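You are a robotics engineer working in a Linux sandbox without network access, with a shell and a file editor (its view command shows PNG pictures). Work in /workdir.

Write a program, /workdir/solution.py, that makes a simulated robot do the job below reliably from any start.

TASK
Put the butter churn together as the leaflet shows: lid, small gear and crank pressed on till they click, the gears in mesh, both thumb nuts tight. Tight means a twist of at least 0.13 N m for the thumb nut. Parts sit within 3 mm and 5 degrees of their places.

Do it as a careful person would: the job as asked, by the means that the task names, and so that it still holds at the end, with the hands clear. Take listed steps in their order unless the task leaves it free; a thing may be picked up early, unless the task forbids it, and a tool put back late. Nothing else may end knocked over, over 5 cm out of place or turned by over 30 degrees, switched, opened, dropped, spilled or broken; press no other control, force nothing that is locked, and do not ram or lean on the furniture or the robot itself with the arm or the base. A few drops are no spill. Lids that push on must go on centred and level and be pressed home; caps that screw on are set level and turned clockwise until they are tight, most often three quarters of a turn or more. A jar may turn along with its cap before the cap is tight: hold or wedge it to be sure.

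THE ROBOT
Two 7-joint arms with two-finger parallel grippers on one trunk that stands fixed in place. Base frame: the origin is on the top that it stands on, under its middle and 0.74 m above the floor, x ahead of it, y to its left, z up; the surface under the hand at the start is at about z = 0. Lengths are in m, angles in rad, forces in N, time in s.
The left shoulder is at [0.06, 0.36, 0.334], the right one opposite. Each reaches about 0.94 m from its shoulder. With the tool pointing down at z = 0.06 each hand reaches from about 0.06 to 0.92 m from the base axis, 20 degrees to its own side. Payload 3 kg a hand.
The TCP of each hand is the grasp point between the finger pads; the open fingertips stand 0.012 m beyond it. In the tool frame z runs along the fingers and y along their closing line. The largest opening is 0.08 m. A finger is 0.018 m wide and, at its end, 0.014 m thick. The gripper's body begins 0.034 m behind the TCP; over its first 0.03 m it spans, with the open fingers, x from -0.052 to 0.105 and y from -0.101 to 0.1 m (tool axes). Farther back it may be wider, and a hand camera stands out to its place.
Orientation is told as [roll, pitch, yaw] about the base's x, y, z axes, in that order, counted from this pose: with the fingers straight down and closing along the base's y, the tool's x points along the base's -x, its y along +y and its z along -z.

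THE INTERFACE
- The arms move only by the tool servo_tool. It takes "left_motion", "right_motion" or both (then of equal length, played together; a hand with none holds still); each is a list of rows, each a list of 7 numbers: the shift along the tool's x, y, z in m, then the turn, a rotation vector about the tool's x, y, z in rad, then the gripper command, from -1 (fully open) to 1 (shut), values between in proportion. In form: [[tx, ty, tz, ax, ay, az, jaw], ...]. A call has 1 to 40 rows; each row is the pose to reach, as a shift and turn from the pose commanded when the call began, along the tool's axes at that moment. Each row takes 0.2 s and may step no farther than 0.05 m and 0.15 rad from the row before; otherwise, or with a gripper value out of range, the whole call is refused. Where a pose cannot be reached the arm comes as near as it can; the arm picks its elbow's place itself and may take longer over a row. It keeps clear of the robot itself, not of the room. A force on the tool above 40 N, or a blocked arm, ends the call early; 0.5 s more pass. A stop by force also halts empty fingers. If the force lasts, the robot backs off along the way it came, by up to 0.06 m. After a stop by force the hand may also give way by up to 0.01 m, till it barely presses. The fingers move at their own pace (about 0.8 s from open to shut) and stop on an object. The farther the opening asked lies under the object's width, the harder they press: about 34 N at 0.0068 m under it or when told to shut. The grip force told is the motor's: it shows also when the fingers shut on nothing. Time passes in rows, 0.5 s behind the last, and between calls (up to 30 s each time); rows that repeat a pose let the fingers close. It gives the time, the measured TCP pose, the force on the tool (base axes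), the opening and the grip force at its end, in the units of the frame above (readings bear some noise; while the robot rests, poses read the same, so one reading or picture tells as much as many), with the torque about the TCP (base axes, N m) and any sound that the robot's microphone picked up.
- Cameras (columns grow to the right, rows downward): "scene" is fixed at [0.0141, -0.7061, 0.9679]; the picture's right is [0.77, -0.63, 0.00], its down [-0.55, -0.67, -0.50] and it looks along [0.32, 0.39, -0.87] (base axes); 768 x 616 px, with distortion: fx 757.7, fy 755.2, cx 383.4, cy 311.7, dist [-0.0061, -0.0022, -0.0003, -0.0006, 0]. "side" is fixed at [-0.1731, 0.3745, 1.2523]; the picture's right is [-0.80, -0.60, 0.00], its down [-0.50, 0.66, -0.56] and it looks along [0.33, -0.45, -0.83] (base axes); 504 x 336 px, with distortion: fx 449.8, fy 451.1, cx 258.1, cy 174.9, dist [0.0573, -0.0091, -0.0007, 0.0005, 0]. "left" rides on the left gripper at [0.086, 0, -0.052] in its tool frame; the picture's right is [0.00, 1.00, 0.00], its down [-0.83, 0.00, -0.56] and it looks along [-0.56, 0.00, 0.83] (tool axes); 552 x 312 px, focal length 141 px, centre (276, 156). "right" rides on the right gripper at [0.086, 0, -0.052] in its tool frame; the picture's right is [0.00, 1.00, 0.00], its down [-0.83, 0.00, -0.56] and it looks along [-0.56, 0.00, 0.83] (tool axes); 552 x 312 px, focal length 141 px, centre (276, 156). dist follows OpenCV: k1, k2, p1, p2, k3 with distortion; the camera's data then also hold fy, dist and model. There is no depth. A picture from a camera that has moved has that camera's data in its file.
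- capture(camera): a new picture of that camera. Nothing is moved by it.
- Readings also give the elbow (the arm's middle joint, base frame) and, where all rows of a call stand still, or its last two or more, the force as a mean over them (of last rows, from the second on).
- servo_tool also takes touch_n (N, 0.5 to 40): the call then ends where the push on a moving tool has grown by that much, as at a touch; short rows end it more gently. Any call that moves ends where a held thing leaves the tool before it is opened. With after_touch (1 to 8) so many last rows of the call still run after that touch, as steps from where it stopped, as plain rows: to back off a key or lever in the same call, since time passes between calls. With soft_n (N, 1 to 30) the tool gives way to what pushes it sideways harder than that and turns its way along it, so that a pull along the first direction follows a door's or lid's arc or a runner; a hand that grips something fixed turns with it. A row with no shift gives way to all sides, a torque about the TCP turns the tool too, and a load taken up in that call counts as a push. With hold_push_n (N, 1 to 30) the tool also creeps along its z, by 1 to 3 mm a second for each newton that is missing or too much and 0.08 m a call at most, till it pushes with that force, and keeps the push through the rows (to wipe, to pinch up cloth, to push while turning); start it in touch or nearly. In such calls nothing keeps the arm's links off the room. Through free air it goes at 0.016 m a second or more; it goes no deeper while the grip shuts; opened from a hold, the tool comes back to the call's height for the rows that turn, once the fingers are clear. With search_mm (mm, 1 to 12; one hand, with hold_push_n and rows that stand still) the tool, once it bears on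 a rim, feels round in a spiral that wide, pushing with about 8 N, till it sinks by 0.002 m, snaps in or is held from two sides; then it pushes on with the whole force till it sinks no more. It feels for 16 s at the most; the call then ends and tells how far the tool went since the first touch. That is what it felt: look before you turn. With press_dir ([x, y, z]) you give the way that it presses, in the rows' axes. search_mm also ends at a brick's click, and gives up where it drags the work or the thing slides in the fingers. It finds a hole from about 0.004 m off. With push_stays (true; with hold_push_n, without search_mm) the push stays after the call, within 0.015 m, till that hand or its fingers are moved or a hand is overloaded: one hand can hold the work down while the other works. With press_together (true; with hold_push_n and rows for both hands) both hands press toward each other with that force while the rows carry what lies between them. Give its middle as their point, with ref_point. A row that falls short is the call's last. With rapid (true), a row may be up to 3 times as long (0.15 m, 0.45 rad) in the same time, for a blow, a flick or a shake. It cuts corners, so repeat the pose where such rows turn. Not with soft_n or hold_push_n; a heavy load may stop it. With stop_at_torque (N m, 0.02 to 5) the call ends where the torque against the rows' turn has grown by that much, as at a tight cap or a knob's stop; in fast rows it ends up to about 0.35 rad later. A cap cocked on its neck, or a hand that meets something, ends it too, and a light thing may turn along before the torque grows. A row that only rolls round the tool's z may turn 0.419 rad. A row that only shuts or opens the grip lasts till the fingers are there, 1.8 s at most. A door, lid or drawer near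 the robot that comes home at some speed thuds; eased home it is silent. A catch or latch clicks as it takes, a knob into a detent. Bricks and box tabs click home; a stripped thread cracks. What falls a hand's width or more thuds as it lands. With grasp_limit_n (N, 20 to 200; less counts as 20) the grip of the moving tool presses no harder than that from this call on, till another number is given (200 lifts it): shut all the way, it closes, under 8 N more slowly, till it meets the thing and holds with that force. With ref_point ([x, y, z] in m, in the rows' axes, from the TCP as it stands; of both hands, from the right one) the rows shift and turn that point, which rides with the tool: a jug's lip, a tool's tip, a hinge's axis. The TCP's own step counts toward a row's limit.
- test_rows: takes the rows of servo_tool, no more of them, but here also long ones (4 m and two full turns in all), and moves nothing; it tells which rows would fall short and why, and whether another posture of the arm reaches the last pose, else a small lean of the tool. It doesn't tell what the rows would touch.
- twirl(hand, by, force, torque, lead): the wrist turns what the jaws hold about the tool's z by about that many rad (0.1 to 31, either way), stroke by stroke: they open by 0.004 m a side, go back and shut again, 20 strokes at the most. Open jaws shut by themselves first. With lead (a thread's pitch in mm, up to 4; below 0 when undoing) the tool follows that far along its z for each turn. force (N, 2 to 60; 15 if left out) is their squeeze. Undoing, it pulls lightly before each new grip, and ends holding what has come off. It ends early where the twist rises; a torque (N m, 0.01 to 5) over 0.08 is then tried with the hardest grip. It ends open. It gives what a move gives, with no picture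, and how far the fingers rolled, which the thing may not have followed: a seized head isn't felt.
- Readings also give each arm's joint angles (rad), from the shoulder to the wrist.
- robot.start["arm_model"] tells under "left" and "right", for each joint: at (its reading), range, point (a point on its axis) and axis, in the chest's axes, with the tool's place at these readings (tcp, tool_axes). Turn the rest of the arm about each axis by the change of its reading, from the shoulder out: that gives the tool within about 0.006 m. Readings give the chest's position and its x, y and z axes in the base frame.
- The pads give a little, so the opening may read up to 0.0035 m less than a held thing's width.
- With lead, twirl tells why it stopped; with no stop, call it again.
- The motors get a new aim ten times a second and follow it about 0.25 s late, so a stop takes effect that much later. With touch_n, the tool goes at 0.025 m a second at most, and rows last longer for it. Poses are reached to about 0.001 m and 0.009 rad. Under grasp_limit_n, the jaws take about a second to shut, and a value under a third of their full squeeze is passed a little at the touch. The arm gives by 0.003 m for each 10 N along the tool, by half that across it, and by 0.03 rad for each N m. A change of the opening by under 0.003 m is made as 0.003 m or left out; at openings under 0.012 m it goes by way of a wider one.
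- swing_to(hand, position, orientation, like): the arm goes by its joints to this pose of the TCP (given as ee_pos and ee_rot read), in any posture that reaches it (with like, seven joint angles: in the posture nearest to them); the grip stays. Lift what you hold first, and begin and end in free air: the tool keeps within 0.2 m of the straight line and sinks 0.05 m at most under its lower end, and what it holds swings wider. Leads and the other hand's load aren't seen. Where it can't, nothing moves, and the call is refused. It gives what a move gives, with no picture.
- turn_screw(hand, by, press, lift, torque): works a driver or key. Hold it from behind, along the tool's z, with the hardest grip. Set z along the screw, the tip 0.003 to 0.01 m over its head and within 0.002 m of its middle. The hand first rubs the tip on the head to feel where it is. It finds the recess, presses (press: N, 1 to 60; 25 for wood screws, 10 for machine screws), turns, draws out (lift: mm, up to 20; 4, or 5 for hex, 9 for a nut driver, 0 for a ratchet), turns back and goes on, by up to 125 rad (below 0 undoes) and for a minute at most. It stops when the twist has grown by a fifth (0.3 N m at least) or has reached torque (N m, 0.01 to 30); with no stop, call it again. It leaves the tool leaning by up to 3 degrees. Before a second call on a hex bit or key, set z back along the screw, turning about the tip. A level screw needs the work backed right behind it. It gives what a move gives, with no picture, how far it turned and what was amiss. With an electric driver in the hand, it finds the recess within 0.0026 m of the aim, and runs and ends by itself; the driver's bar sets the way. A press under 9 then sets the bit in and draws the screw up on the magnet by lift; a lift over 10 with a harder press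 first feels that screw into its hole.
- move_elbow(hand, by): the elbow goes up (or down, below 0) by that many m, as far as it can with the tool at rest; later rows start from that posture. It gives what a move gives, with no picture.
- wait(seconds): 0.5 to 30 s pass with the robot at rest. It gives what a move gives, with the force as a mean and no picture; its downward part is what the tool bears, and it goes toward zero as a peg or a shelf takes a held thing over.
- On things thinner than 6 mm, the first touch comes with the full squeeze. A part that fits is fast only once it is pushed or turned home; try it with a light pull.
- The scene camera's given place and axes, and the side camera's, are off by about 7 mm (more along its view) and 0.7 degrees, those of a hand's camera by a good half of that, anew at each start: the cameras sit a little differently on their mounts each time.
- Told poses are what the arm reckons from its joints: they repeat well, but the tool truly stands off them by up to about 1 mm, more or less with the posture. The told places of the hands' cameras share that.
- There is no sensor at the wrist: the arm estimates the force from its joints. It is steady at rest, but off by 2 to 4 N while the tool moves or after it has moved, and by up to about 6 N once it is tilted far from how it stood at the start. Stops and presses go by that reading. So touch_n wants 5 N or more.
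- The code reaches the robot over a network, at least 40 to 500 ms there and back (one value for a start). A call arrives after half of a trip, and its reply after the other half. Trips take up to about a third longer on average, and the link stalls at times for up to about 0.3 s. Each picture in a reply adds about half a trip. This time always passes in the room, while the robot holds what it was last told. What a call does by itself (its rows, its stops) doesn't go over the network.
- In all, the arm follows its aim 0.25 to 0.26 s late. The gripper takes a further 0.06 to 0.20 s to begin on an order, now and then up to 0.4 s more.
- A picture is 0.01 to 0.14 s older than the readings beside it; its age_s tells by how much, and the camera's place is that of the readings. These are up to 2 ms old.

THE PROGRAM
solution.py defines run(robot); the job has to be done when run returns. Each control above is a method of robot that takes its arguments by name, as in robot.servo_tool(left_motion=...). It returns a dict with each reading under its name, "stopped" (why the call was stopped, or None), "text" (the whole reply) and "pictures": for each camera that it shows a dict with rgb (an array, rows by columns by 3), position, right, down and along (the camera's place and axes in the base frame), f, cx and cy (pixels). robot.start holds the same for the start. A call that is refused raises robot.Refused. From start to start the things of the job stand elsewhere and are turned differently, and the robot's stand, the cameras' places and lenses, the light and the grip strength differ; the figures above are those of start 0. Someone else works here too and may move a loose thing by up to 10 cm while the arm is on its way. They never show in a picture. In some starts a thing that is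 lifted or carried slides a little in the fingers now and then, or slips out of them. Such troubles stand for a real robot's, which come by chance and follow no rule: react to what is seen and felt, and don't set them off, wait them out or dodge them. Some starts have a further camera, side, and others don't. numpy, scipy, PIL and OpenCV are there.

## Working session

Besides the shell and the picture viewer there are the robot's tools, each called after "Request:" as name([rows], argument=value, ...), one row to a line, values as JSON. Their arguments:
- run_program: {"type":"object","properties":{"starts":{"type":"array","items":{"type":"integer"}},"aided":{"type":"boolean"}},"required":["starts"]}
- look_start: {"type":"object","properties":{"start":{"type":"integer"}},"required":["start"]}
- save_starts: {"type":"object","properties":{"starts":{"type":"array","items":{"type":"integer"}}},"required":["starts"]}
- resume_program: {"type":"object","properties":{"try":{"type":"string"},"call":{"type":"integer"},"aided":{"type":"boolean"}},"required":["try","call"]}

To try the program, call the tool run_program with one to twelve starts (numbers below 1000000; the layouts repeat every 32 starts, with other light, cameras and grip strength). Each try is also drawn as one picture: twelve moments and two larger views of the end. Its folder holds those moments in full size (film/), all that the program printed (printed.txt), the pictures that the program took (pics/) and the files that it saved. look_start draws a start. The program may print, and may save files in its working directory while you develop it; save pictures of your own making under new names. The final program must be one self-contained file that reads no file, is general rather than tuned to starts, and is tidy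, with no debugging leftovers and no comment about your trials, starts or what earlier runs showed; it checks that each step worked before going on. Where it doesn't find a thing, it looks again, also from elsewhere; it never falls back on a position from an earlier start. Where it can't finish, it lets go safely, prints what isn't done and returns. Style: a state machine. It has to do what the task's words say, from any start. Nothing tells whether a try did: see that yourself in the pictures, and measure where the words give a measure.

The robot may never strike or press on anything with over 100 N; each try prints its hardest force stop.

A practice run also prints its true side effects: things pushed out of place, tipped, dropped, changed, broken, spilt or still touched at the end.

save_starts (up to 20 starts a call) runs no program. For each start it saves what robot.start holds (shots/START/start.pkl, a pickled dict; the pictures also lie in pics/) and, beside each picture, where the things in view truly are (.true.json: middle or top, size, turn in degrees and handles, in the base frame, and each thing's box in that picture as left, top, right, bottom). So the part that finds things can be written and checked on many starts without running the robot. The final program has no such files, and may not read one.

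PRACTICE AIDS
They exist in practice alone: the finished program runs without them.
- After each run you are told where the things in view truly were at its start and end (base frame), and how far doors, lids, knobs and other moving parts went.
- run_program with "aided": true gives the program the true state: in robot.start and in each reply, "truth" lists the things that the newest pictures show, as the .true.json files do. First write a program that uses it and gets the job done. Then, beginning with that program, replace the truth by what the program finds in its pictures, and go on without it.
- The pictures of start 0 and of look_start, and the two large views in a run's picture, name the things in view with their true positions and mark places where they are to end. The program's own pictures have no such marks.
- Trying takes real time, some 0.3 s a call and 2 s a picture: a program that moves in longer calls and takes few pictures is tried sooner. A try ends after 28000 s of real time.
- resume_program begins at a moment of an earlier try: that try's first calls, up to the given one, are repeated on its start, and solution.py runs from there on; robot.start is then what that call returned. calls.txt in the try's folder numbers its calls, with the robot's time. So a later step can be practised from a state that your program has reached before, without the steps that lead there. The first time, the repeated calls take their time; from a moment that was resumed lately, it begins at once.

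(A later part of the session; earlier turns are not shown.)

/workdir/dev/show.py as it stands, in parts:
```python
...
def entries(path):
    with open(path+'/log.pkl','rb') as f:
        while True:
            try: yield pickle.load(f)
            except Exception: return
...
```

```bash
cd /workdir; cat src/g_see.py src/h_find.py
```

```text
# ---------------------------------------------------------------- pictures

# Bounds on warmth, greenness and lightness.
COLOURS = {"table": [(-1, 0.16), (-0.05, 0.05), (-0.8, 1)], "glass": [(-0.2, 0.4), (0.027, 0.14), (-0.8, 1)],
           "pale": [(0.18, 0.7), (-0.08, 0.05), (-0.5, 2)], "steel": [(0.14, 0.7), (-0.1, 0.05), (-1.2, 2)],
           "wood": [(0.55, 1.4), (-0.01, 0.14), (-1.2, 2)], "brass": [(0.7, 4), (0.03, 1), (-2, 2)],
           "red": [(0.5, 4), (-2, -0.2), (-2, 1)], "green": [(0, 0.8), (0.07, 1), (-1.6, 0.1)],
           "black": [(-1, 0.6), (-0.12, 0.08), (-5, -1)], "table or shadow": [(-1, 0.22), (-1, 1), (-1.3, 1)]}
COLOUR_BLUR = (0.1, 0.03, 0.2)
COLOUR_AXES = np.array([[0.3, 0.45, 0.25], [0.8, 0, -0.8], [-0.6, 1.2, -0.6]])


class View:
    """A picture and the pose of its camera: x to the right, y down, z along its view."""

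    def __init__(self, picture, room, arm=None):
        self.rgb, self.arm = picture["rgb"], arm
        self.colours = {}
        self.bodies = room.fixtures + [each.body(each.posture, each.gap) for each in room.arms]
        self.size = np.array(self.rgb.shape[1::-1])
        self.focal = np.array([picture["f"], picture.get("fy", picture["f"])])
        self.centre = np.array([picture["cx"], picture["cy"]])
        self.warp = picture.get("dist", [0.0])[0]
        self.told = shift(*picture["position"])
        self.told[:3, :3] = np.array([picture["right"], picture["down"], picture["along"]]).T
        if arm:
            self.tool, self.gap, self.seat = arm.pose, arm.gap, inverse(arm.pose) @ self.told
            self.load = [Thing(arm.load.kind, arm.pose @ arm.hold)] if arm.load else []
            self.bodies += self.load

    @property
    def pose(self):
        """A hand's camera sits a little off its told place; the arm knows by how much."""
        return self.tool @ self.arm.mount @ self.seat if self.arm else self.told

    def project(self, points):
        """Pixels; those of points far outside the picture lie outside it too."""
        local = apply(inverse(self.pose), points)
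        flat = local[..., :2] / np.maximum(local[..., 2:], 1e-4)
        if self.warp:
            flat *= 1 + self.warp * np.minimum(length(flat), 1)[..., None] ** 2
        return self.centre + self.focal * flat

    def rays(self, pixels):
        return unit(np.c_[(pixels - self.centre) / self.focal, np.ones(len(pixels))] @ self.pose[:3, :3].T)

    def shows(self, pixels, border=2):
        return np.all((pixels > border) & (pixels < self.size - border), -1)

    def sample(self, image, pixels):
        """Values of an image that covers the picture, at any scale; zero outside it."""
        places = np.clip(pixels * image.shape[1] / self.size[0] - 0.5, -9, 9000).astype(np.float32)
        return cv2.remap(image, places, None, cv2.INTER_LINEAR)

    def covered(self, things):
        """A small image that is one where the things show, or nearly."""
        rays = self.rays(grid(*(np.arange(1.5, side, 3) for side in self.size[::-1]))[:, ::-1])
        hit = np.zeros(len(rays), bool)
        for thing in things:
            hit |= np.isfinite(thing.kind.hit(thing.pose, self.pose[:3, 3], rays))
        return cv2.dilate(hit.reshape(round(self.size[1] / 3), -1).astype(np.float32), np.ones((3, 3)))

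    @cached_property
    def free(self):
        """A small image that is one where the robot does not show."""
        return 1 - self.covered(self.bodies)

    def colour(self, name):
        """An image of how well each pixel keeps within that colour's bounds."""
        if name not in self.colours:
            within = [np.minimum(tone - low, high - tone) / blur
                      for tone, (low, high), blur in zip(self.tones, COLOURS[name], COLOUR_BLUR)]
            self.colours[name] = np.clip(0.5 + np.min(within, 0), 0, 1)
        return self.colours[name]

    def evidence(self, name, pixels):
        """One where that colour shows, and minus one where the bare table does."""
        colour = self.sample(self.colour(name), pixels)
        return colour - (1 - colour) * (1 if name == "table" else self.sample(self.colour("table"), pixels))

    @cached_property
    def slopes(self):
        """The products xx, xy and yy of the colours' gradients, at twice the picture's size."""
        mixed = cv2.transform(self.rgb.astype(np.float32), COLOUR_AXES)
        large = cv2.GaussianBlur(cv2.resize(mixed, None, fx=2, fy=2, interpolation=cv2.INTER_CUBIC), (0, 0), 0.9)
        x, y = (cv2.Sobel(large, cv2.CV_32F, *order, scale=0.25) for order in ((1, 0), (0, 1)))
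        return np.dstack([(x * x).sum(2), (x * y).sum(2), (y * y).sum(2)])

    @cached_property
    def tones(self):
        """Warmth, greenness and lightness, as logarithms and counted from the table's, which is the coldest colour."""
        red, green, blue = np.log(cv2.GaussianBlur(self.rgb.astype(np.float32), (0, 0), 0.6) + 8).transpose(2, 0, 1)
        tones = np.dstack([red - blue, green - (red + blue) / 2, (red + green + blue) / 3])
        free = cv2.resize(self.free, tuple(self.size)) > 0.9
        lit = tones[free & (tones[..., 2] > np.log(60)) & (self.rgb.max(2) < 250)]
        return cv2.split(tones - np.median(lit[lit[:, 0] < np.percentile(lit[:, 0], 8) + 0.12], 0))


# ---------------------------------------------------------------- fitting a model's edges to pictures

class Edges:
    """Points on a model's edges, each with its direction, in a view. The model may move about a pivot."""

    def __init__(self, view, lines, pivot, weight=1.0):
        pixels = view.project(lines[:, :3])
        lines, pixels = lines[view.shows(pixels)], pixels[view.shows(pixels)]
        self.view, self.pivot = view, pivot
        self.points = apply(inverse(pivot), lines[:, :3])
        along = view.project(lines[:, :3] + MM * lines[:, 3:]) - pixels
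        self.normals = unit(along)[:, ::-1] * (1, -1)
        self.weights = weight * np.minimum(length(along), 1)

    def pixels(self, moves):
        turns = Rotation.from_rotvec(moves[:, 3:]).as_matrix()
        return self.view.project(apply(self.pivot, self.points @ turns.transpose(0, 2, 1) + moves[:, None, :3]))

    def sharpness(self, moves):
        """For each move and point, by how much the picture changes more across the edge than along it."""
        xx, xy, yy = self.view.sample(self.view.slopes, self.pixels(moves)).transpose(2, 0, 1)
        x, y = self.normals.T
        across = np.maximum(xx * x * x + 2 * xy * x * y + yy * y * y, 0)
        return np.log1p(np.sqrt(across) / 5) - 0.6 * np.log1p(np.sqrt(np.maximum(xx + yy - across, 0)) / 5)


def align(sights, spans):
    """The move about the pivot, within the spans (shifts, then turns), that puts the edges where the pictures do.

    The search runs along axes scaled to shift the edges by a pixel: over a whole grid first, then ever finer.
    Also gives how sharp the pictures are along the edges then.
    """
    sights = [edges for edges in sights if len(edges.points)]
    if sum(edges.weights.sum() for edges in sights) < 8:
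        return np.eye(4), 0.0
    weights = unit(np.concatenate([edges.weights for edges in sights]) ** 0.5) ** 2
    basis = np.diag(spans)[np.array(spans) > 0]
    rates = np.hstack([((edges.pixels(0.01 * basis) - edges.pixels(0 * basis)) * edges.normals).sum(2)
                       for edges in sights])
    squares, axes = np.linalg.eigh(1e4 * rates * weights @ rates.T)
    reaches = np.sqrt(squares + 0.2)

    def sharpness(trials):
        return np.hstack([edges.sharpness(trials @ basis) for edges in sights])

    def best_of(trials):
        trials = trials[np.abs(trials).max(1) <= 1]
        scores = np.concatenate([sharpness(part) @ weights for part in np.array_split(trials, len(trials) // 500 + 1)])
        return trials[np.argmax(scores - 0.06 * (trials ** 2).sum(1))]

    step = max(0.7, 2 * (np.prod(reaches[reaches > 1]) / 6000) ** (1 / max((reaches > 1).sum(), 1)))
    nodes = grid(*[np.arange(-count, count + 1) for count in 1.3 * reaches // step])
    best = best_of(nodes * step / reaches @ axes.T)
    around = np.vstack([np.zeros(len(basis)), np.eye(len(basis)), -np.eye(len(basis))]) / reaches @ axes.T
    for step in np.repeat([0.6, 0.3, 0.15, 0.07, 0.03], 1 + len(basis)):
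        best = best_of(best + step * around)
    move = best @ basis
    return shift(*move[:3]) @ turn(*move[3:]), sharpness(best[None])[0] @ weights


def spacing(view, thing):
    """How far apart the points on a thing's edges are taken."""
    return max(length(thing.pose[:3, 3] - view.pose[:3, 3]) / 90, thing.kind.bounds.high.max() / 100)


def outline(view, thing, others=()):
    """Points and directions along those edges of a thing that neither it, nor the hand, nor the others hide."""
    eye, step = view.pose[:3, 3], spacing(view, thing)
    local_eye = apply(inverse(thing.pose), eye)
    lines = np.vstack([row for solid in thing.kind.solids for row in solid.outline(local_eye, step)])
    lines = np.c_[apply(thing.pose, lines[:, :3]), lines[:, 3:] @ thing.pose[:3, :3].T]
    rays = lines[:, :3] - eye
    hand = Thing(Shape(Balls(hand_spheres(view.gap) + (0, 0, 0, 1.5 * MM))), view.tool)
    depths = [other.kind.hit(other.pose, eye, unit(rays), ["glass"]) for other in (thing, hand, *others)]
    return lines[np.min(depths, 0) > length(rays) - 2 * MM]


def edge_support(view, thing, others=()):
    """How much a picture speaks for a pose: each of the thing's edges adds if it shows, and takes away if not."""
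    edges = Edges(view, outline(view, thing, others), thing.pose, spacing(view, thing) / thing.kind.size / 3)
    return (edges.sharpness(np.zeros((1, 6)))[0] - 0.5) @ edges.weights if len(edges.points) else 0.0


def area_support(view, thing):
    """How well a thing's silhouette fills a gap in the table's colour. Steel, which mirrors it, doesn't count."""
    corners = np.clip(view.project(apply(thing.pose, thing.kind.corners)), 0, view.size)
    pixels = grid(*np.linspace(corners.min(0), corners.max(0), 40).T)
    inside = np.isfinite(thing.kind.hit(thing.pose, view.pose[:3, 3], view.rays(pixels), ["steel"]))
    gains = view.sample(view.free, pixels[None]) * (0.18 - view.sample(view.colour("table or shadow"), pixels[None]))
    return 13.5 * np.mean(inside * gains) * np.ptp(corners, axis=0).prod() / (thing.kind.size / MM) ** 2


def finger_edges(view):
    """The edges of the pads, the fingers and the palm that the hand's own camera sees."""
    corners = [[(10, 1, 8.3), (10, 8.7, 8.3), (10, 8.7, -4.5), (-10.9, 8.7, -4.5), (-10.9, 1, -4.5)],
               [(9.2, 14.2, 8.4), (9.2, 14.2, -5.9)], [(9.2, 15.3, -6.1), (10.4, 25.1, -22.3), (10.4, 25.1, -31.3)]]
    finger = np.vstack([_line(a, b, 0.8)[1:-1] for chain in corners for a, b in zip(chain, chain[1:])])
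    finger = finger * (MM, MM, MM, 1, 1, 1) + (0, view.gap / 2, 0, 0, 0, 0)
    palm = _line(MM * np.array([19.5, -85, -35.2]), MM * np.array([19.5, 85, -35.2]), 6 * MM)
    lines = np.vstack([finger, finger * (1, -1, 1, 1, -1, 1), palm])
    return np.c_[apply(view.tool, lines[:, :3]), lines[:, 3:] @ view.tool[:3, :3].T]


# ---------------------------------------------------------------- finding things

def cells_of(table, pitch):
    """Points all over the table, as rows and columns."""
    xs, ys = (np.arange(-half, half, pitch) for half in table.kind.bounds.high[:2])
    return apply(table.pose, grid(xs, ys, [0.0])).reshape(len(xs), len(ys), 3)


def find_table(views, arms):
    """The smallest rectangle round the arms' feet and the largest patch of the table's colour; its x runs across it."""
    cells = cells_of(Thing(Shape(Block((-1300, 1300), (-1300, 1300), (0, 0))), np.eye(4)), 0.01)
    votes = 0
    for view in views:
        pixels = view.project(cells)
        steep = length(cells - view.pose[:3, 3]) < 4 * view.pose[2, 3]
        votes += steep * view.sample(view.free, pixels) * (view.sample(view.colour("table"), pixels) - 0.3)
    patches = cv2.morphologyEx(np.uint8(votes > 0.2), cv2.MORPH_OPEN, np.ones((5, 5)))
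    _, labels, stats, _ = cv2.connectedComponentsWithStats(patches)
    if len(stats) < 2:
        raise Trouble("the table was not found")
    feet = [arm.chain.foot[:2, 3] + 0.07 * OUTWARDS[:, :2] for arm in arms]
    largest = cells[labels == 1 + stats[1:, cv2.CC_STAT_AREA].argmax(), :2]
    middle, sides, angle = cv2.minAreaRect(np.float32(np.vstack([largest, *feet])))
    yaw = wrap(2 * (angle + 90 * (sides[0] > sides[1])) * DEG) / 2
    depth, width = np.sort(sides) / 2 / MM
    return Thing(Shape(Block((-depth, depth), (-width, width), (-30, 0))), shift(*middle) @ turn(z=yaw))


def flat_moves(steps, yaws=(0.0,), pivot=(0.0, 0.0)):
    """Moves on the table: each of the steps along x with each along y, and each turn about the pivot."""
    return np.array([about(pivot, shift(x, y) @ turn(z=yaw)) for x, y, yaw in product(steps, steps, yaws)])


class Search:
    """Looks for one kind of thing by its colours, in those parts of the views that nothing else accounts for.

    The table's wooden border and what lies behind it can mislead, so that strip is searched only if asked for.
    """

    def __init__(self, kind, views, table, others, border=False):
        self.kind, self.views, self.table, self.others = kind, views, table, others
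        self.masks = [self.mask(view, border) for view in views]

    def mask(self, view, border):
        def top(inset, height):
            x, y = self.table.kind.bounds.high[:2] / MM - inset
            slab = Thing(Shape(Block((-x, x), (-y, y), (-1, height))), self.table.pose)
            return cv2.resize(view.covered([slab]), tuple(view.size))

        area = 1 if self.kind is LEAFLET else top(30, 0)
        if border:
            area = np.maximum(area, top(-5, 25) * (1 - view.colour("wood")))
        return area * cv2.resize(view.free * (1 - view.covered(self.others)), tuple(view.size))

    def votes(self, points, colour):
        """For each point, the evidence of all views, and how well they see it."""
        votes = weights = 0
        for view, mask in zip(self.views, self.masks):
            pixels = view.project(points)
            weight = view.sample(mask, pixels) * np.minimum(0.4 / length(points - view.pose[:3, 3]), 1) ** 3
            votes, weights = votes + weight * view.evidence(colour, pixels), weights + weight
        return np.array([votes / (weights + 0.15), weights])

    def likeness(self, pose, moves):
        """How well the colours bear out the pose after each move (at best one), and how well it is seen there."""
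        def votes(points, colour):
            return self.votes(points @ moves[:, :3, :3].transpose(0, 2, 1) + moves[:, None, :3, 3], colour)

        inside = [votes(apply(pose, points), colour) for colour, points in self.kind.samples.items()]
        inside = np.concatenate(inside, 2).mean(2)
        rim = Thing(self.kind, pose).rim()
        rim += OUTWARDS * (8 * MM + np.ptp(rim, axis=0).max() / 15)
        rim[:, 2] = apply(pose, self.kind.solids[0].corners())[:, 2].min()
< truncated lines 277-289 >
...se np.ones(cells.shape[:2], bool)
        for other in self.others:
            allowed[allowed] = np.any(cells[allowed] @ OUTWARDS.T > (other.rim() * OUTWARDS).sum(1) + 0.016, 1)
        votes = self.votes(cells + raised, solid.colour)[0]
        narrow, wide = (cv2.GaussianBlur(votes, (0, 0), share * size / pitch) for share in (0.25, 1))
        patches = narrow - 0.3 * wide
        symmetry = self.kind.symmetry if abs(rest[2, 2]) > 0.99 else 1
        yaws = ROUND[:len(ROUND) // symmetry] if symmetry else [0.0]
        if self.kind is LEAFLET:
            rest, yaws = turn(z=heading(self.table.pose) - np.pi / 2) @ rest, [0.0]
        steps = np.array([0, -1, 1])
        rounds = (2, yaws), (2, [0]), (2, [0]), (1, [0]), (0.5, yaws), (1, 5 * DEG * steps), (0.5, 2 * DEG * steps)
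        found = []
        while len(found) < 5 and patches[allowed].max(initial=-1) > 0:
            seed = cells[allowed][patches[allowed].argmax()]
            allowed &= length(cells - seed) > size
            pose = shift(*(seed - apply(rest, anchor))[:2]) @ rest
            for scale, turns in rounds:
                moves = flat_moves(steps * scale * pitch, turns, apply(pose, anchor)[:2])
                scores = self.likeness(pose, moves)[0]
                pose = moves[scores.argmax()] @ pose
            found.append((scores.max(), Thing(self.kind, pose)))
        return found

    def best(self, near=None):
        """Poses of the likeliest such thing: one for each way that it may rest there."""
        found = [self.candidates(rest, near) for rest in self.kind.rests]
        top, likeliest = max((pair for pairs in found for pair in pairs), key=first, default=(0, None))
        found = [[(score, thing.pose) for score, thing in pairs
                  if score > max(top - 0.25, 0.3) and length(thing.centre - likeliest.centre) < self.kind.size / 2]
                 for pairs in found]
        return [max(pairs, key=first)[1] for pairs in found if pairs]


class Eyes:
    """Takes the pictures and keeps the room's picture of things up to date."""

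    SEEN = 0.62
    CLEARLY = 1.05
    ALIKE = 0.25
    LEAST_MERIT = 0.25
    UPRIGHT = 0.12
    AS_IT_STOOD = 0.12

    def __init__(self, robot, room):
        self.robot, self.room = robot, room
        arms = {arm.name: arm for arm in room.arms}
        self.first = [View(picture, room, arms.get(name)) for name, picture in robot.start["pictures"].items()]
        self.views = []

    def look(self, arm):
        return View(self.robot.capture(camera=arm.name)["pictures"][arm.name], self.room, arm)

    def tour(self, arm, enough):
        """Takes the arm's camera from one best next place to another, while there is enough left to see."""
        room = self.room
        cells = cells_of(room.table, 0.025).reshape(1, -1, 3)
        foot = arm.chain.foot[:3, 3]
        wanted = (length(cells[0] - foot) < 0.85) & (cells[0, :, 1] * np.sign(foot[1]) > -0.1)

        def worth(view, points, free):
            nearness = np.clip(0.2 / length(points - view.pose[:3, 3]) ** 2 - 0.3, 0, 1)
            return view.sample(free, view.project(points)) * nearness

        postures = arm.chain.all_round((0.34, 0.48, 0.62), [0.32], ROUND[::4])
        postures = postures[(arm.chain.tool(postures)[:, 0, 3] > 0.15) & (room.clearance(arm, postures, 0.08) > 0.02)]
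        if not len(postures):
            return
        model = next(view for view in self.first if view.arm is arm)
        hand = Thing(Shape(Balls(hand_spheres(0.08))), model.tool)
        prospects = np.array([apply(model.tool @ inverse(pose), cells[0]) for pose in arm.chain.tool(postures)])
        gains = 1 - np.exp(-worth(model, prospects, 1 - model.covered([hand])))
        while True:
            seen = sum(worth(view, cells, view.free * (1 - view.covered(room.things)))[0] for view in self.views)
            news = gains @ (wanted * np.exp(-seen)) * 0.025 ** 2
            if news.max() < enough:
                return
            best = np.argmax(news / (4 + np.abs(postures - arm.posture).max(1)))
            gains[length(postures - postures[best]) < 0.8] = 0
            room.travel(arm, postures[best])
            self.views.append(self.look(arm))
            room.table = find_table(self.first + self.views, room.arms)

    def sights(self, thing, views, pivot=None, most=400):
        """The thing's edges in the views; they move about the pivot or, without one, with each view's hand."""
        others = [other for other in self.room.things if other is not thing]
        sights = []
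        for view in views:
            lines = outline(view, thing, others + view.load)
            lines = lines[::len(lines) * len(views) // most + 1]
            weight = min(0.3 / length(thing.pose[:3, 3] - view.pose[:3, 3]), 1) ** 2
            sights.append(Edges(view, lines, view.tool if pivot is None else pivot, weight))
        return sights

    def sharpen(self, thing, views, reach, swing=8 * DEG):
        """Slides and turns a thing on the table till its edges fit, and tells how well they do.

        The edges of glass are faint, so they count for more, provided that much of them shows.
        """
        turns = thing.kind.symmetry or not thing.upright
        sights = self.sights(thing, views, shift(*thing.centre))
        move, score = align(sights, [reach, reach, 0, 0, 0, swing if turns else 0])
        thing.pose = about(thing.centre, move) @ thing.pose
        shown = max(len(edges.points) for edges in sights) * len(views) / 200
        return score * (1.4 * min(shown, 1) if "glass" in thing.kind.samples else 1)

    def calibrate(self, arm, spans, things=()):
        """Finds how the hand's camera sits, from the fingers and from things whose places are known."""
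        views = [view for view in self.first + self.views if view.arm is arm]
        sights = [Edges(view, finger_edges(view)[k % 3::3], view.tool, 2 / len(views)) for k, view in enumerate(views)]
        for thing in things:
            sights += self.sights(thing, views[1:], most=120)
        arm.mount = inverse(align(sights, spans)[0]) @ arm.mount

    def find(self, kinds):
        """Fills the room with those kinds of things that the survey's views show; returns the kinds that they don't."""
        room, missing = self.room, list(kinds)
        known, room.things = room.things, []
        for thing in known:
            if thing.kind in missing and self.still_there(thing):
                room.things.append(thing)
                missing.remove(thing.kind)
        brass = []
        for thing in filter(None, map(self.discover, list(missing))):
            room.things.append(thing)
            missing.remove(thing.kind)
            brass += [thing] * (thing.kind in (NUT, SMALL_GEAR))
        self.sort_out(brass)
        return missing

    def still_there(self, thing):
        score = self.sharpen(thing, self.views, 6 * MM)
        return score + self.search(thing, self.views).likeness_at(thing.pose) / 2 > self.CLEARLY

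    def discover(self, kind):
        """A further thing of that kind that both colours and edges bear out, or None."""
        phantoms = []
        for border in (False, False, True, True):
            search = Search(kind, self.views, self.room.table, self.room.things + phantoms, border)
            poses = search.best()
            if poses:
                thing = Thing(kind, poses[0])
                _, score = self.polish(thing, self.views, poses, self.UPRIGHT)
                if score > self.SEEN and search.likeness_at(thing.pose) > self.ALIKE:
                    return thing
                phantoms.append(Thing(kind, poses[0]))
        return None

    def sort_out(self, brass):
        """The small gear and the thumb nuts have one colour; the gear is the one whose edges say so most."""
        gear = next((thing for thing in brass if thing.kind is SMALL_GEAR), None)
        if gear and len(brass) > 1:
            for thing in brass:
                thing.pose = shift(*thing.centre[:2])
            likeliest = max(brass, key=lambda thing: self.gear_like(thing, self.views))
            gear.kind, likeliest.kind = likeliest.kind, SMALL_GEAR

    def doubt(self, thing, view):
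        """If a small gear that could not be taken looks like a nut from close by, the likeliest nut is the gear."""
        nuts = [other for other in self.room.things if other.kind is NUT]
        if nuts and thing.kind is SMALL_GEAR and thing.upright and self.gear_like(thing, [view]) < 0:
            max(nuts, key=lambda nut: self.gear_like(nut, self.views)).kind, thing.kind = SMALL_GEAR, NUT

    def variants(self, thing, views, pose):
        """Poses to fit from. Colours tell little about how a lid is turned, or which way a small part lies."""
        thing.pose = pose
        if thing.kind.size > 0.05 or abs(pose[2, 2]) > 0.99:
            self.sharpen(thing, views, max(8 * MM, thing.kind.size / 10))
            if not (thing.upright and "pale" in thing.kind.samples):
                return [thing.pose]
        return [thing.turned(angle) for angle in ROUND]

    def merit(self, thing, views, score):
        """What speaks for a fitted pose. The sharpness of its edges is not enough to tell how a part rests."""
        if len(thing.kind.rests) == 1:
            return score
        others = [other for other in self.room.things if other is not thing]
        return 0.2 * score + sum(edge_support(view, thing, others) + area_support(view, thing) for view in views)

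    def likeliest(self, thing, views, poses, reach, upright=0.0):
        """Fits a thing from each pose and keeps the best, with a bonus if upright. Tells its merit and sharpness."""
        fits = []
        for thing.pose in poses:
            score = self.sharpen(thing, views, reach)
            fits.append((self.merit(thing, views, score) + upright * thing.upright, thing.pose))
        DEBUG("polish", thing.kind.name, str([(round(tilt(f[1]) / DEG), round(float(f[0]), 2)) for f in sorted(fits, key=first)[::-1][:4]]))
        merit, thing.pose = max(fits, key=first)
        return merit, self.sharpen(thing, views, 4 * MM)

    def polish(self, thing, views, starts, upright=0.0):
        poses = [pose for start in starts for pose in self.variants(thing, views, start)]
        return self.likeliest(thing, views, poses, 4 * MM, upright)

    def gear_like(self, thing, views):
        """By how much an upright brass part's edges are more like the small gear's than a thumb nut's."""
        kind, pose, scores = thing.kind, thing.pose, []
        for thing.kind in (SMALL_GEAR, NUT):
            scores.append(self.sharpen(thing, views, 4 * MM))
            thing.pose = pose
        thing.kind = kind
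        return scores[0] - scores[1]

    def survey(self, kinds):
        """Looks the table over, more closely if something is missing, and returns the kinds that stay missing."""
        room = self.room
        room.floor, self.views = LEAFLET_HEIGHT, []
        for enough in (0.04, 0.025):
            for arm in room.arms[::-1]:
                self.tour(arm, enough)
                self.calibrate(arm, [0.011] * 3 + [0] * 3)
            missing = self.find(kinds)
            if not missing:
                break
        for _ in range(2):
            for arm in room.arms[::-1]:
                self.calibrate(arm, [0.002] * 3 + [0.012] * 3, room.things)
            for thing in room.things:
                self.sharpen(thing, self.views, 4 * MM, 3 * DEG)
        room.floor = 0.0
        return missing

    def search(self, thing, views, border=False):
        others = [other for other in self.room.things if other is not thing]
        return Search(thing.kind, views, self.room.table, others, border)

    def locate(self, thing, view):
        """Fits a thing as it stood or, if that fits better, as its colours show it now. Tells how far it has moved."""
        before = thing.pose
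        score = self.sharpen(thing, [view], 8 * MM)
        fits = [(self.merit(thing, [view], score) + self.AS_IT_STOOD * (1 + thing.revisions), score, thing.pose)]
        others = [pose for pose in self.search(thing, [view]).best(thing.centre) if thing.way_from(pose) > 6 * MM]
        if others:
            fits.append((*self.polish(thing, [view], others), thing.pose))
        merit, score, thing.pose = max(fits, key=first)
        DEBUG("locate", thing.kind.name, [(round(float(f[0]), 2), round(float(f[1]), 2)) for f in fits].__repr__(), thing.pose, round(np.arccos(thing.pose[2, 2].clip(-1, 1)) / DEG))
        if score < self.SEEN or merit < self.LEAST_MERIT:
            thing.pose = before
            raise Trouble(f"the {thing.kind.name} is not to be seen where it was")
        thing.revisions += thing.pose[:3, 2] @ before[:3, 2] < 0.7
        return thing.way_from(before)

    def review(self, arm, target):
        """Looks whether the target and the things round it are still in their places, and follows any that moved."""
        view = self.look(arm)
        if arm.load:
            self.measure_hold(arm, view)
        moves = [self.locate(target, view)] if target else []
        for thing in self.room.things:
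            if thing is not target and thing.kind is not LEAFLET:
                likeness, seen = self.search(thing, [view]).likeness(thing.pose, flat_moves((0, -4 * MM, 4 * MM)))
                if seen[0] > 0.6 and likeness.max() < -0.1:
                    DEBUG("gone", thing.kind.name, round(likeness.max(), 2))
                    moves.append(self.locate(thing, view))
        return max(moves, default=0) < 8 * MM

    def measure_hold(self, arm, view):
        """Finds how the part sits in the fingers. Its height and tilt stay as they were unless it has clearly slid."""
        thing, pivot = view.load[0], view.tool @ shift(z=PAD_MIDDLE)
        sights = [Edges(view, outline(view, thing), pivot)]
        roll = 5 * DEG * bool(thing.kind.symmetry or not thing.upright)
        (move, score), (slid, better) = (align(sights, [6 * MM, 1.5 * MM, rise, 0, tip, roll])
                                         for rise, tip in ((0, 0), (8 * MM, 15 * DEG)))
        DEBUG("hold", round(score, 2), round(better, 2), (move[:3, 3] / MM).round(1), (slid[:3, 3] / MM).round(1), (rotvec(slid) / DEG).round())
        if max(score, better) < self.SEEN:
            raise Trouble(f"the {thing.kind.name} does not show in the fingers as it should")
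        thing.pose = pivot @ (slid if better > score + 0.15 else move) @ inverse(pivot) @ thing.pose
        arm.hold = inverse(view.tool) @ thing.pose

    def height_of(self, part, view):
        """How high above its place on the churn a part shows, or None if it doesn't show there."""
        spans = [MM, MM, 0.02, 0, 0, 8 * DEG * bool(part.kind.symmetry)]
        move, score = align(self.sights(part, [view], part.pose), spans)
        DEBUG("height", round(score, 2), (move[:3, 3] / MM).round(1))
        return move[2, 3] if score > self.SEEN else None
```

```bash
cd /workdir; cat dev/show.py dev/t34.py dev/logger.py dev/ed.py dev/runlog.py; grep -v "^ *$" runs/033_start224/printed.txt | head -50
```

```text
import sys,pickle,numpy as np
np.set_printoptions(precision=1,suppress=True,linewidth=200)
def entries(path):
    with open(path+'/log.pkl','rb') as f:
        while True:
            try: yield pickle.load(f)
            except Exception: return
def fmt(w):
    if isinstance(w,np.ndarray) and w.shape==(4,4): return str((w[:3,3]*1e3).round(1))
    if isinstance(w,list) and w and isinstance(w[0],(tuple,np.ndarray)): return ''
    if isinstance(w,np.ndarray): return np.array2string(w,precision=2)
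    return str(w).replace('np.float64','').replace('np.float32','')
if __name__=='__main__':
    path=sys.argv[1]; keys=sys.argv[2].split(',') if len(sys.argv)>2 and sys.argv[2] else None; lo=int(sys.argv[3]) if len(sys.argv)>3 else 0; hi=int(sys.argv[4]) if len(sys.argv)>4 else 1e9
    line=''
    for n,name,kw,r in entries(path):
        if not lo<=n<=hi: continue
        if name=='note':
            if r[1]=='state':
                if r[2] in('PLAN','RECOVER','SURVEY'): print(line); line=''
                line+=f' <{r[2]}{r[3] if r[2]=="PLAN" else ""} c{n} t{r[0]}>'
            elif keys is None or r[1] in keys: line+=' '+' '.join(map(fmt,r[1:]))+';'
        elif keys and 'calls' in keys and name!='capture':
            s='left' if 'left_motion' in kw or kw.get('hand')=='left' else 'right'
            line+=f"\n  {n} {name[:5]} {s[0]} {len(kw.get(s+'_motion',[]))} { {k:v for k,v in kw.items() if k not in ('left_motion','right_motion','hand','position','orientation','like')} } p={np.array(r[s+'_ee_pos'])*1e3} r={np.degrees(r[s+'_ee_rot'])} F={np.array(r[s+'_wrist_force'])} Mz={r[s+'_moment'][2]:.2f} g={r[s+'_finger_gap']*1e3:.1f} {(r['stopped'] or '')[:50]}"
    print(line)
import sys,glob,numpy as np
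sys.path.insert(0,'/workdir/dev')
from show import entries
w=lambda a:(a+180)%360-180
for path in sorted(sum([glob.glob('runs/'+p+'*') for p in sys.argv[1].split(',')],[])):
    rows=[]; prev=None; free=[]
    for n,name,kw,r in entries(path):
        if name=='note':
            if r[1]=='state':
                if rows and r[2]!='TIGHTEN':
                    tw=[x[1] for x in rows[:-4]]
                    print(path[-8:],s,'free',np.round([np.mean(tw),np.std(tw),np.max(tw)],2) if tw else '', '|'.join(f' {a} tw{b} nut{c} jar{d} F{e} g{f} ' for a,b,c,d,e,f in rows[-int(sys.argv[2]):])); rows=[]
                st=r[2]
            if r[1]=='push': F=r[2]
            if r[1]=='stroke':
                if cur and prev: rows.append((r[2],r[4],round(w(cur[0]-cur[1]-prev[0]+prev[1])),round(w(cur[1]-prev[1])),F,gf))
                prev=cur
        elif name!='capture':
            s='left' if 'left_motion' in kw or kw.get('hand')=='left' else 'right'
            p=np.array(r[s+'_ee_pos']); T=r.get('truth') or []
            if r[s+'_grip_force']>5: gf=round(r[s+'_grip_force'])
            nut=[t for t in T if t['name']=='thumb nut' and np.linalg.norm(t['centre']-p)<0.03]; br=[t for t in T if t['name']=='gear bridge']
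            cur=(nut[0]['yaw'],br[0]['yaw']) if nut and br else None


# ---- development only
import pickle as _pk, time as _tm, traceback as _tb
class _Log:
    def __init__(s, robot):
        s.r = robot; s.start = robot.start; s.Refused = robot.Refused; s.n = 0; s.t = 0; s.truth = robot.start.get("truth")
        s.f = open("log.pkl", "wb"); s.put("start", {}, robot.start)
    def put(s, name, kw, r):
        r = dict(r); s.t = r.get("t", s.t); s.truth = r.get("truth") or s.truth
        r["pictures"] = {k: {**p, "rgb": cv2.imencode(".png", p["rgb"])[1]} for k, p in r.get("pictures", {}).items()}
        _pk.dump((s.n, name, kw, r), s.f); s.f.flush()
    def note(s, *what):
        _pk.dump((s.n, "note", {}, what), s.f); s.f.flush()
    def __getattr__(s, name):
        def call(**kw):
            r = getattr(s.r, name)(**kw); s.n += 1; s.put(name, kw, r); return r
        return call
def DEBUG(*what):
    LOG.note(round(LOG.t), *[w for w in what if not isinstance(w, View)])
Job.MOST_TROUBLES = 15
_run = run
def run(robot):
    global LOG
    LOG = _Log(robot); t0 = _tm.time(); c0 = _tm.process_time()
    try: _run(LOG)
    except Exception: print("CRASH", [(f.name, f.lineno) for f in _tb.extract_tb(__import__("sys").exc_info()[2])][-3:], _tb.format_exc().splitlines()[-1][:200])
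    print(f"[calls {LOG.n} sim {LOG.t:.0f} real {_tm.time()-t0:.0f} cpu {_tm.process_time()-c0:.0f}]")
def sub(f,*pairs):
    f='/workdir/src/'+f.removesuffix('.py')+'.py' if '/' not in f else f
    s=open(f).read()
    for a,b in zip(pairs[::2],pairs[1::2]):
        assert s.count(a)==1,(f,a,s.count(a))
        s=s.replace(a,b)
    open(f,'w').write(s)
def between(f,a,b,new):
    f='/workdir/src/'+f.removesuffix('.py')+'.py'; s=open(f).read(); i=s.index(a); j=s.index(b,i) if b else len(s); open(f,'w').write(s[:i]+new+s[j:])
def readlog(path):
    out=[]
    with open(path+'/log.pkl','rb') as f:
        while True:
            try: e=pickle.load(f)
            except Exception: return out
            if e[1]!='note':
                for p in e[3].get('pictures',{}).values(): p['rgb']=cv2.imdecode(p['rgb'],1)
            out.append(e)
class Replay:
    """Views of a logged run, with the truth."""
    def __init__(s,path,limit=None):
        s.log=readlog(path); s.start=s.log[0][3]; s.arms=[Arm(s,n) for n in ('left','right')]; s.room=Room(s.arms); s.eyes=Eyes(s,s.room); s.views=[]; s.T={}
        s.see(s.start)
        for n,name,kw,r in s.log[1:]:
            if name=='note': continue
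            if name=='capture':
                a=s.arms[kw['camera']=='right']; v=View(r['pictures'][a.name],s.room,a); v.n=n; v.truth=r.get('truth'); s.views.append(v)
                if limit and len(s.views)>=limit: break
                if not limit: s.see(r)
            elif 'left_ee_pos' in r:
                for a in s.arms: a.note(r)
    def see(s,r):
        for t in r.get('truth') or []: s.T[(t['name'],tuple(t['centre']))]=t
class End(BaseException): pass
class Tape:
    """A robot that answers from a log."""
    class Refused(Exception): pass
    def __init__(s,path): s.log=[e for e in readlog(path) if e[1]!='note']; s.start=s.log[0][3]; s.k=0
    def __getattr__(s,name):
        def call(**kw):
            s.k+=1
            if s.k>=len(s.log) or s.log[s.k][1]!=name: s.last=(name,kw); raise End
            return s.log[s.k][3]
        return call
class Ghost:
    """A robot that moves at once and always shows its first pictures."""
    class Refused(Exception): pass
    def __init__(s,k):
        s.start=start(k); s.r=dict(s.start); s.r['stopped']=None; s.A={n:Arm(s,n) for n in ('left','right')}; s.time=0; s.shots=[]
    def put(s,n,q):
        T=s.A[n].chain.tool(q)[0]; s.time+=0.7+np.abs(q-s.r[n+'_joint angles']).max()/0.7; s.r=dict(s.r)
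        s.r[n+'_joint angles']=list(q); s.r[n+'_ee_pos']=T[:3,3]; s.r[n+'_ee_rot']=Rotation.from_matrix((T@DOWN)[:3,:3]).as_euler('xyz'); return s.r
    def swing_to(s,hand,like,**k): return s.put(hand,np.array(like))
    def servo_tool(s,**k):
        n='left' if 'left_motion' in k else 'right'; row=k[n+'_motion'][-1]; q=np.array(s.r[n+'_joint angles']); c=s.A[n].chain
        return s.put(n,c.solve((c.tool(q)[0]@shift(*row[:3])@turn(*row[3:6]))[None],q)[0][0])
    def capture(s,camera):
        a=s.A[camera]; p=dict(s.start['pictures'][camera]); M=a.chain.tool(s.r[camera+'_joint angles'])[0]@inverse(a.pose)
        p['position']=apply(M,p['position'])
        for k in ('right','down','along'): p[k]=M[:3,:3]@p[k]
        s.shots.append((camera[0],(M@a.pose)[:2,3].round(2).tolist(),round(heading(M@a.pose@DOWN)/DEG)))
        return {'pictures':{camera:p}}
pick: the paddle is no longer held as it was taken
pick: the large gear is no longer held as it was taken
pick: the bridge is no longer held as it was taken
pick: the bridge is no longer held as it was taken
tighten: the left arm fell short
recover: the left arm fell short
recover: the left arm fell short
recover: the left arm fell short
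recover: the left arm fell short
recover: the left arm fell short
recover: the left arm fell short
recover: the left arm fell short
recover: the left arm fell short
recover: the left arm fell short
recover: the left arm fell short
recover: the left arm fell short
recover: the left arm fell short
Not done: thumb nut, crank
[calls 808 sim 1321 real 2748 cpu 203]
```

```bash
cd /workdir; export OMP_NUM_THREADS=1; python - <<'E'
import sys,numpy as np
sys.path.insert(0,'dev')
from show import entries
np.set_printoptions(precision=2,suppress=True,linewidth=200)
st=None
for n,name,kw,r in entries('runs/033_start224'):
    if name=='note':
        if r[1]=='state': st=r[2]; 
        if r[1]=='state' and n>500: print('---',n,r[2:],)
        if n>560 and r[1] in('track','stroke','push'): print('    ',r[1:])
        continue
    if n>600 and n<775 and name!='capture' and st in('TIGHTEN','AIM','SEAT'):
        s='left' if 'left_motion' in kw or kw.get('hand')=='left' else 'right'
        T=r.get('truth') or []
        br=[t for t in T if t['name']=='gear bridge']; jar=[t for t in T if 'jar' in t['name']]
        rows=kw.get(s+'_motion',[])
        if rows and abs(rows[-1][5])>0.3: print(n,s[0],len(rows),round(rows[-1][5],2),np.array(r[s+'_joint angles']),np.array(r[s+'_ee_pos'])*1e3,np.array(r[s+'_wrist_force']),[ (np.array(t['centre'][:2])*1e3,t['yaw']) for t in jar[:1]+br[:1]], 'reach' in r['text'])
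E
```

```text
--- 501 ('PLAN', 6)
--- 501 ('PICK', 6)
--- 515 ('AIM', 6)
--- 521 ('SEAT', 6)
--- 522 ('CHECK', 6)
--- 526 ('PLAN', 7)
--- 526 ('PICK', 7)
--- 539 ('STAGE', 7)
--- 548 ('PLAN', 7)
--- 548 ('PICK', 7)
--- 564 ('AIM', 7)
--- 573 ('SEAT', 7)
--- 574 ('TIGHTEN', 7)
     ('track', np.True_, array([-0.6, -0.4]), np.float64(108.8))
     ('push', 7, np.float64(186.3))
     ('stroke', np.float64(4.4), False, 0.0, 23.7, np.float64(186.0))
     ('track', np.True_, array([-1. ,  1.1]), np.float64(108.9))
     ('push', 6, np.float64(185.8))
     ('stroke', np.float64(8.9), False, -0.01, 23.7, np.float64(185.7))
     ('track', np.True_, array([-0.6,  0.8]), np.float64(108.6))
     ('push', 5, np.float64(186.3))
     ('stroke', np.float64(13.3), False, -0.02, 23.7, np.float64(186.2))
     ('track', np.True_, array([ 0.3, -0. ]), np.float64(108.7))
     ('push', 1, np.float64(187.1))
     ('stroke', np.float64(14.5), True, 0.01, 23.7, np.float64(187.1))
     ('track', np.True_, array([ 1.7, -4.2]), np.float64(108.2))
603 l 9 0.35 [ 0.96  0.35  0.36  2.03 -0.17  0.79 -0.06] [ 216.9 -217.7  186. ] [-3.1  6.9 17.7] [(array([ 230., -254.]), 158.0), (array([ 210., -260.]), -71.0)] False
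     ('push', 18, np.float64(186.0))
     ('stroke', np.float64(14.8), False, 0.04, 23.7, np.float64(185.9))
     ('track', np.True_, array([-1.3, -0.1]), np.float64(108.4))
608 l 4 -1.5 [ 1.16  0.33  0.15  2.02 -0.07  0.8   1.41] [ 217.1 -217.2  187.8] [0.1 2.  0.2] [(array([ 230., -254.]), 158.0), (array([ 210., -260.]), -71.0)] False
610 l 18 4.71 [ 0.48  0.49  0.88  2.01 -0.51  0.86 -3.02] [ 216.9 -215.5  185.3] [2.5 5.8 4.9] [(array([ 230., -255.]), 158.0), (array([ 210., -262.]), -72.0)] False
     ('push', 5, np.float64(185.3))
     ('stroke', np.float64(19.2), False, 0.19, 23.7, np.float64(185.2))
     ('track', np.True_, array([-0.7,  2.7]), np.float64(108.3))
615 l 11 -4.42 [ 1.13  0.33  0.18  2.03 -0.08  0.79  1.42] [ 216.3 -213.9  187.6] [ 0.7  1.2 -0.3] [(array([ 230., -255.]), 158.0), (array([ 210., -262.]), -72.0)] False
617 l 9 0.35 [ 1.07  0.33  0.24  2.05 -0.11  0.77  1.08] [ 215.7 -214.8  187.3] [-0.2  4.6 15.6] [(array([ 230., -255.]), 157.0), (array([ 210., -261.]), -72.0)] False
     ('push', 16, np.float64(187.3))
     ('stroke', np.float64(19.6), False, -0.03, 23.7, np.float64(187.3))
     ('track', np.True_, array([ 3.9, -2.1]), np.float64(105.7))
623 l 1 -0.33 [ 1.11  0.33  0.19  2.02 -0.09  0.79  1.41] [ 219.9 -216.4  187.6] [-1.   3.1  1.2] [(array([ 230., -255.]), 157.0), (array([ 210., -261.]), -72.0)] False
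625 l 18 4.71 [ 0.41  0.53  0.95  2.   -0.56  0.89 -2.99] [ 220.  -214.6  187.6] [ 0.8 10.6 12.5] [(array([ 231., -257.]), 155.0), (array([ 211., -263.]), -75.0)] False
     ('push', 12, np.float64(187.6))
     ('stroke', np.float64(24.0), False, 0.08, 24.1, np.float64(186.4))
     ('track', np.True_, array([-0.4,  2. ]), np.float64(105.4))
629 l 4 -0.31 [ 0.45  0.5   0.9   2.02 -0.51  0.86 -2.71] [ 219.6 -213.8  187.7] [ 0.5  2.5 -0.6] [(array([ 231., -256.]), 155.0), (array([ 211., -262.]), -75.0)] False
630 l 11 -4.4 [ 1.08  0.33  0.23  2.04 -0.1   0.79  1.43] [ 219.7 -214.1  188.2] [-0.3  3.4  1.1] [(array([ 231., -256.]), 155.0), (array([ 211., -262.]), -75.0)] False
632 l 18 4.71 [ 0.39  0.55  0.97  2.   -0.59  0.89 -2.98] [ 219.  -215.8  185.9] [ 1.1 -1.4  5.9] [(array([ 231., -255.]), 156.0), (array([ 211., -261.]), -73.0)] False
     ('push', 6, np.float64(185.9))
     ('stroke', np.float64(28.4), False, -0.04, 24.1, np.float64(185.9))
     ('track', np.True_, array([-0.9,  1.2]), np.float64(107.1))
636 l 4 -0.32 [ 0.43  0.51  0.93  2.02 -0.54  0.87 -2.69] [ 218.8 -212.4  187.9] [ 1.4  0.6 -0.1] [(array([ 231., -255.]), 156.0), (array([ 211., -261.]), -73.0)] False
637 l 11 -4.4 [ 1.06  0.33  0.25  2.04 -0.11  0.78  1.44] [ 218.4 -212.8  187.8] [0.8 0.4 0. ] [(array([ 231., -255.]), 156.0), (array([ 211., -261.]), -73.0)] False
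639 l 18 4.71 [ 0.38  0.56  1.    2.   -0.6   0.9  -2.97] [ 219.1 -214.5  186.6] [ 1.9 -0.2  5.5] [(array([ 231., -254.]), 156.0), (array([ 211., -260.]), -73.0)] False
     ('push', 6, np.float64(186.6))
     ('stroke', np.float64(32.8), False, -0.03, 23.7, np.float64(186.5))
     ('track', np.True_, array([-0.4,  0.5]), np.float64(107.5))
643 l 4 -0.32 [ 0.41  0.52  0.95  2.01 -0.55  0.89 -2.68] [ 218.1 -211.8  187.8] [-0.5  2.6  0.7] [(array([ 231., -254.]), 156.0), (array([ 211., -260.]), -73.0)] False
644 l 11 -4.4 [ 1.05  0.33  0.26  2.04 -0.12  0.79  1.44] [ 218.1 -211.9  187.2] [ 1.   3.  -0.1] [(array([ 231., -254.]), 156.0), (array([ 211., -260.]), -73.0)] False
646 l 9 0.35 [ 1.    0.34  0.32  2.04 -0.15  0.78  1.11] [ 218.  -213.6  185.6] [-0.9  2.8 13.4] [(array([ 231., -254.]), 156.0), (array([ 211., -260.]), -73.0)] False
     ('push', 13, np.float64(185.6))
     ('stroke', np.float64(33.1), False, 0.0, 23.7, np.float64(185.6))
     ('track', np.True_, array([ 1.6, -1.7]), np.float64(106.5))
651 l 9 0.35 [ 0.95  0.35  0.37  2.03 -0.18  0.79  0.8 ] [ 219.6 -214.4  185.7] [-1.7 10.9 16.1] [(array([ 231., -254.]), 156.0), (array([ 211., -259.]), -74.0)] False
     ('push', 16, np.float64(185.7))
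     ('stroke', np.float64(33.4), False, 0.02, 23.7, np.float64(185.6))
     ('track', np.True_, array([-0.1, -0.3]), np.float64(106.6))
656 l 9 0.35 [ 0.89  0.36  0.42  2.03 -0.2   0.79  0.48] [ 219.9 -214.9  185.8] [-0.6  4.1 16.9] [(array([ 231., -254.]), 156.0), (array([ 211., -259.]), -73.0)] False
     ('push', 17, np.float64(185.8))
     ('stroke', np.float64(33.8), False, 0.01, 23.7, np.float64(185.7))
     ('track', np.True_, array([-0.5, -0.6]), np.float64(106.9))
662 l 9 0.35 [ 0.84  0.36  0.47  2.03 -0.23  0.79  0.18] [ 218.4 -215.7  185. ] [ 0.   7.6 13.9] [(array([ 230., -254.]), 157.0), (array([ 211., -260.]), -73.0)] False
     ('push', 14, np.float64(185.0))
     ('stroke', np.float64(34.1), False, 0.02, 23.7, np.float64(184.9))
     ('track', np.True_, array([-1.2,  0.1]), np.float64(107.5))
667 l 9 0.35 [ 0.8   0.38  0.53  2.02 -0.26  0.81 -0.13] [ 218.3 -215.2  185.5] [-0.8 10.2 15.7] [(array([ 230., -254.]), 156.0), (array([ 211., -259.]), -73.0)] False
     ('push', 16, np.float64(185.5))
     ('stroke', np.float64(34.4), False, 0.01, 23.7, np.float64(185.5))
     ('track', np.True_, array([-0.6,  0.2]), np.float64(107.7))
672 l 9 0.35 [ 0.74  0.39  0.59  2.03 -0.29  0.8  -0.43] [ 216.8 -214.4  185.2] [-2.8  4.  16.4] [(array([ 230., -253.]), 157.0), (array([ 210., -259.]), -72.0)] False
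     ('push', 16, np.float64(185.2))
     ('stroke', np.float64(34.7), False, 0.01, 23.7, np.float64(185.1))
     ('track', np.True_, array([-1. ,  0.3]), np.float64(108.0))
678 l 9 0.35 [ 0.69  0.4   0.64  2.04 -0.33  0.8  -0.74] [ 216.1 -214.4  185. ] [-3.6  8.6 18.7] [(array([ 230., -253.]), 157.0), (array([ 210., -259.]), -72.0)] False
     ('push', 19, np.float64(185.0))
     ('stroke', np.float64(35.1), False, 0.06, 23.7, np.float64(185.0))
     ('track', np.True_, array([-0.4,  0.1]), np.float64(107.4))
683 l 9 0.35 [ 0.64  0.42  0.7   2.02 -0.36  0.84 -1.03] [ 215.6 -214.1  184.7] [-3.9 12.4 17.9] [(array([ 230., -253.]), 157.0), (array([ 210., -259.]), -72.0)] False
     ('push', 18, np.float64(184.7))
     ('stroke', np.float64(35.4), False, 0.08, 23.7, np.float64(184.7))
     ('track', np.True_, array([-0.4,  1. ]), np.float64(107.5))
689 l 9 0.35 [ 0.59  0.44  0.75  2.02 -0.4   0.83 -1.31] [ 215.7 -213.6  184.6] [-1.2  8.7 16. ] [(array([ 230., -253.]), 157.0), (array([ 210., -259.]), -73.0)] False
     ('push', 16, np.float64(184.6))
     ('stroke', np.float64(35.7), False, 0.2, 23.7, np.float64(184.6))
     ('track', np.True_, array([-0.3,  0.3]), np.float64(107.6))
     ('push', 16, np.float64(185.0))
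     ('stroke', np.float64(35.8), False, 0.31, 23.7, np.float64(184.8))
     ('track', np.True_, array([0.2, 0.2]), np.float64(107.8))
     ('push', 15, np.float64(184.6))
     ('stroke', np.float64(35.9), False, 0.23, 24.1, np.float64(184.5))
--- 701 ('CHECK', 7)
     ('track', np.True_, array([-0.8,  0.3]), np.float64(107.8))
--- 704 ('PLAN', 8)
--- 704 ('PICK', 8)
--- 716 ('STAGE', 8)
--- 725 ('PLAN', 8)
--- 725 ('PICK', 8)
--- 741 ('AIM', 8)
--- 747 ('SEAT', 8)
--- 748 ('TIGHTEN', 8)
     ('track', np.True_, array([-0.2, -0.8]), np.float64(107.5))
752 l 9 2.09 [ 0.96  0.59  0.4   1.66 -0.27  0.95 -2.15] [ 240.7 -294.8  187.2] [-1.9  6.6  8.2] [(array([ 230., -254.]), 156.0), (array([ 210., -261.]), -73.0)] False
     ('push', 8, np.float64(187.2))
     ('stroke', np.float64(1.9), False, 0.04, 24.1, np.float64(186.8))
     ('track', np.True_, array([-2.7,  2.1]), np.float64(107.5))
757 l 5 -1.95 [ 1.26  0.54  0.05  1.68 -0.04  0.92 -0.18] [ 238.  -292.2  187.2] [0.7 2.2 0.5] [(array([ 230., -254.]), 156.0), (array([ 210., -259.]), -73.0)] False
759 l 9 2.09 [ 0.95  0.58  0.42  1.68 -0.29  0.93 -2.14] [ 239.  -294.8  187.7] [ 3.2 -4.4  4.4] [(array([ 228., -254.]), 154.0), (array([ 207., -258.]), -76.0)] False
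     ('push', 4, np.float64(187.7))
     ('stroke', np.float64(3.9), False, -0.1, 24.1, np.float64(187.2))
     ('track', np.True_, array([-3.3, -1.7]), np.float64(104.8))
764 l 5 -1.94 [ 1.25  0.55  0.07  1.68 -0.04  0.92 -0.17] [ 234.6 -294.2  187. ] [-1.   4.1  0.5] [(array([ 228., -255.]), 154.0), (array([ 208., -260.]), -76.0)] False
766 l 9 2.09 [ 0.94  0.59  0.43  1.67 -0.29  0.94 -2.13] [ 235.7 -297.1  187.5] [-0.3 -5.4  4.2] [(array([ 225., -256.]), 151.0), (array([ 205., -259.]), -79.0)] False
     ('push', 4, np.float64(187.5))
     ('stroke', np.float64(5.8), False, 0.0, 24.1, np.float64(186.9))
     ('track', np.True_, array([-4.7, -2.3]), np.float64(101.7))
--- 772 ('RECOVER', 8)
--- 775 ('RECOVER', 8)
--- 778 ('RECOVER', 8)
--- 781 ('RECOVER', 8)
--- 784 ('RECOVER', 8)
--- 787 ('RECOVER', 8)
--- 790 ('RECOVER', 8)
--- 793 ('RECOVER', 8)
--- 796 ('RECOVER', 8)
--- 799 ('RECOVER', 8)
--- 802 ('RECOVER', 8)
--- 805 ('RECOVER', 8)
```

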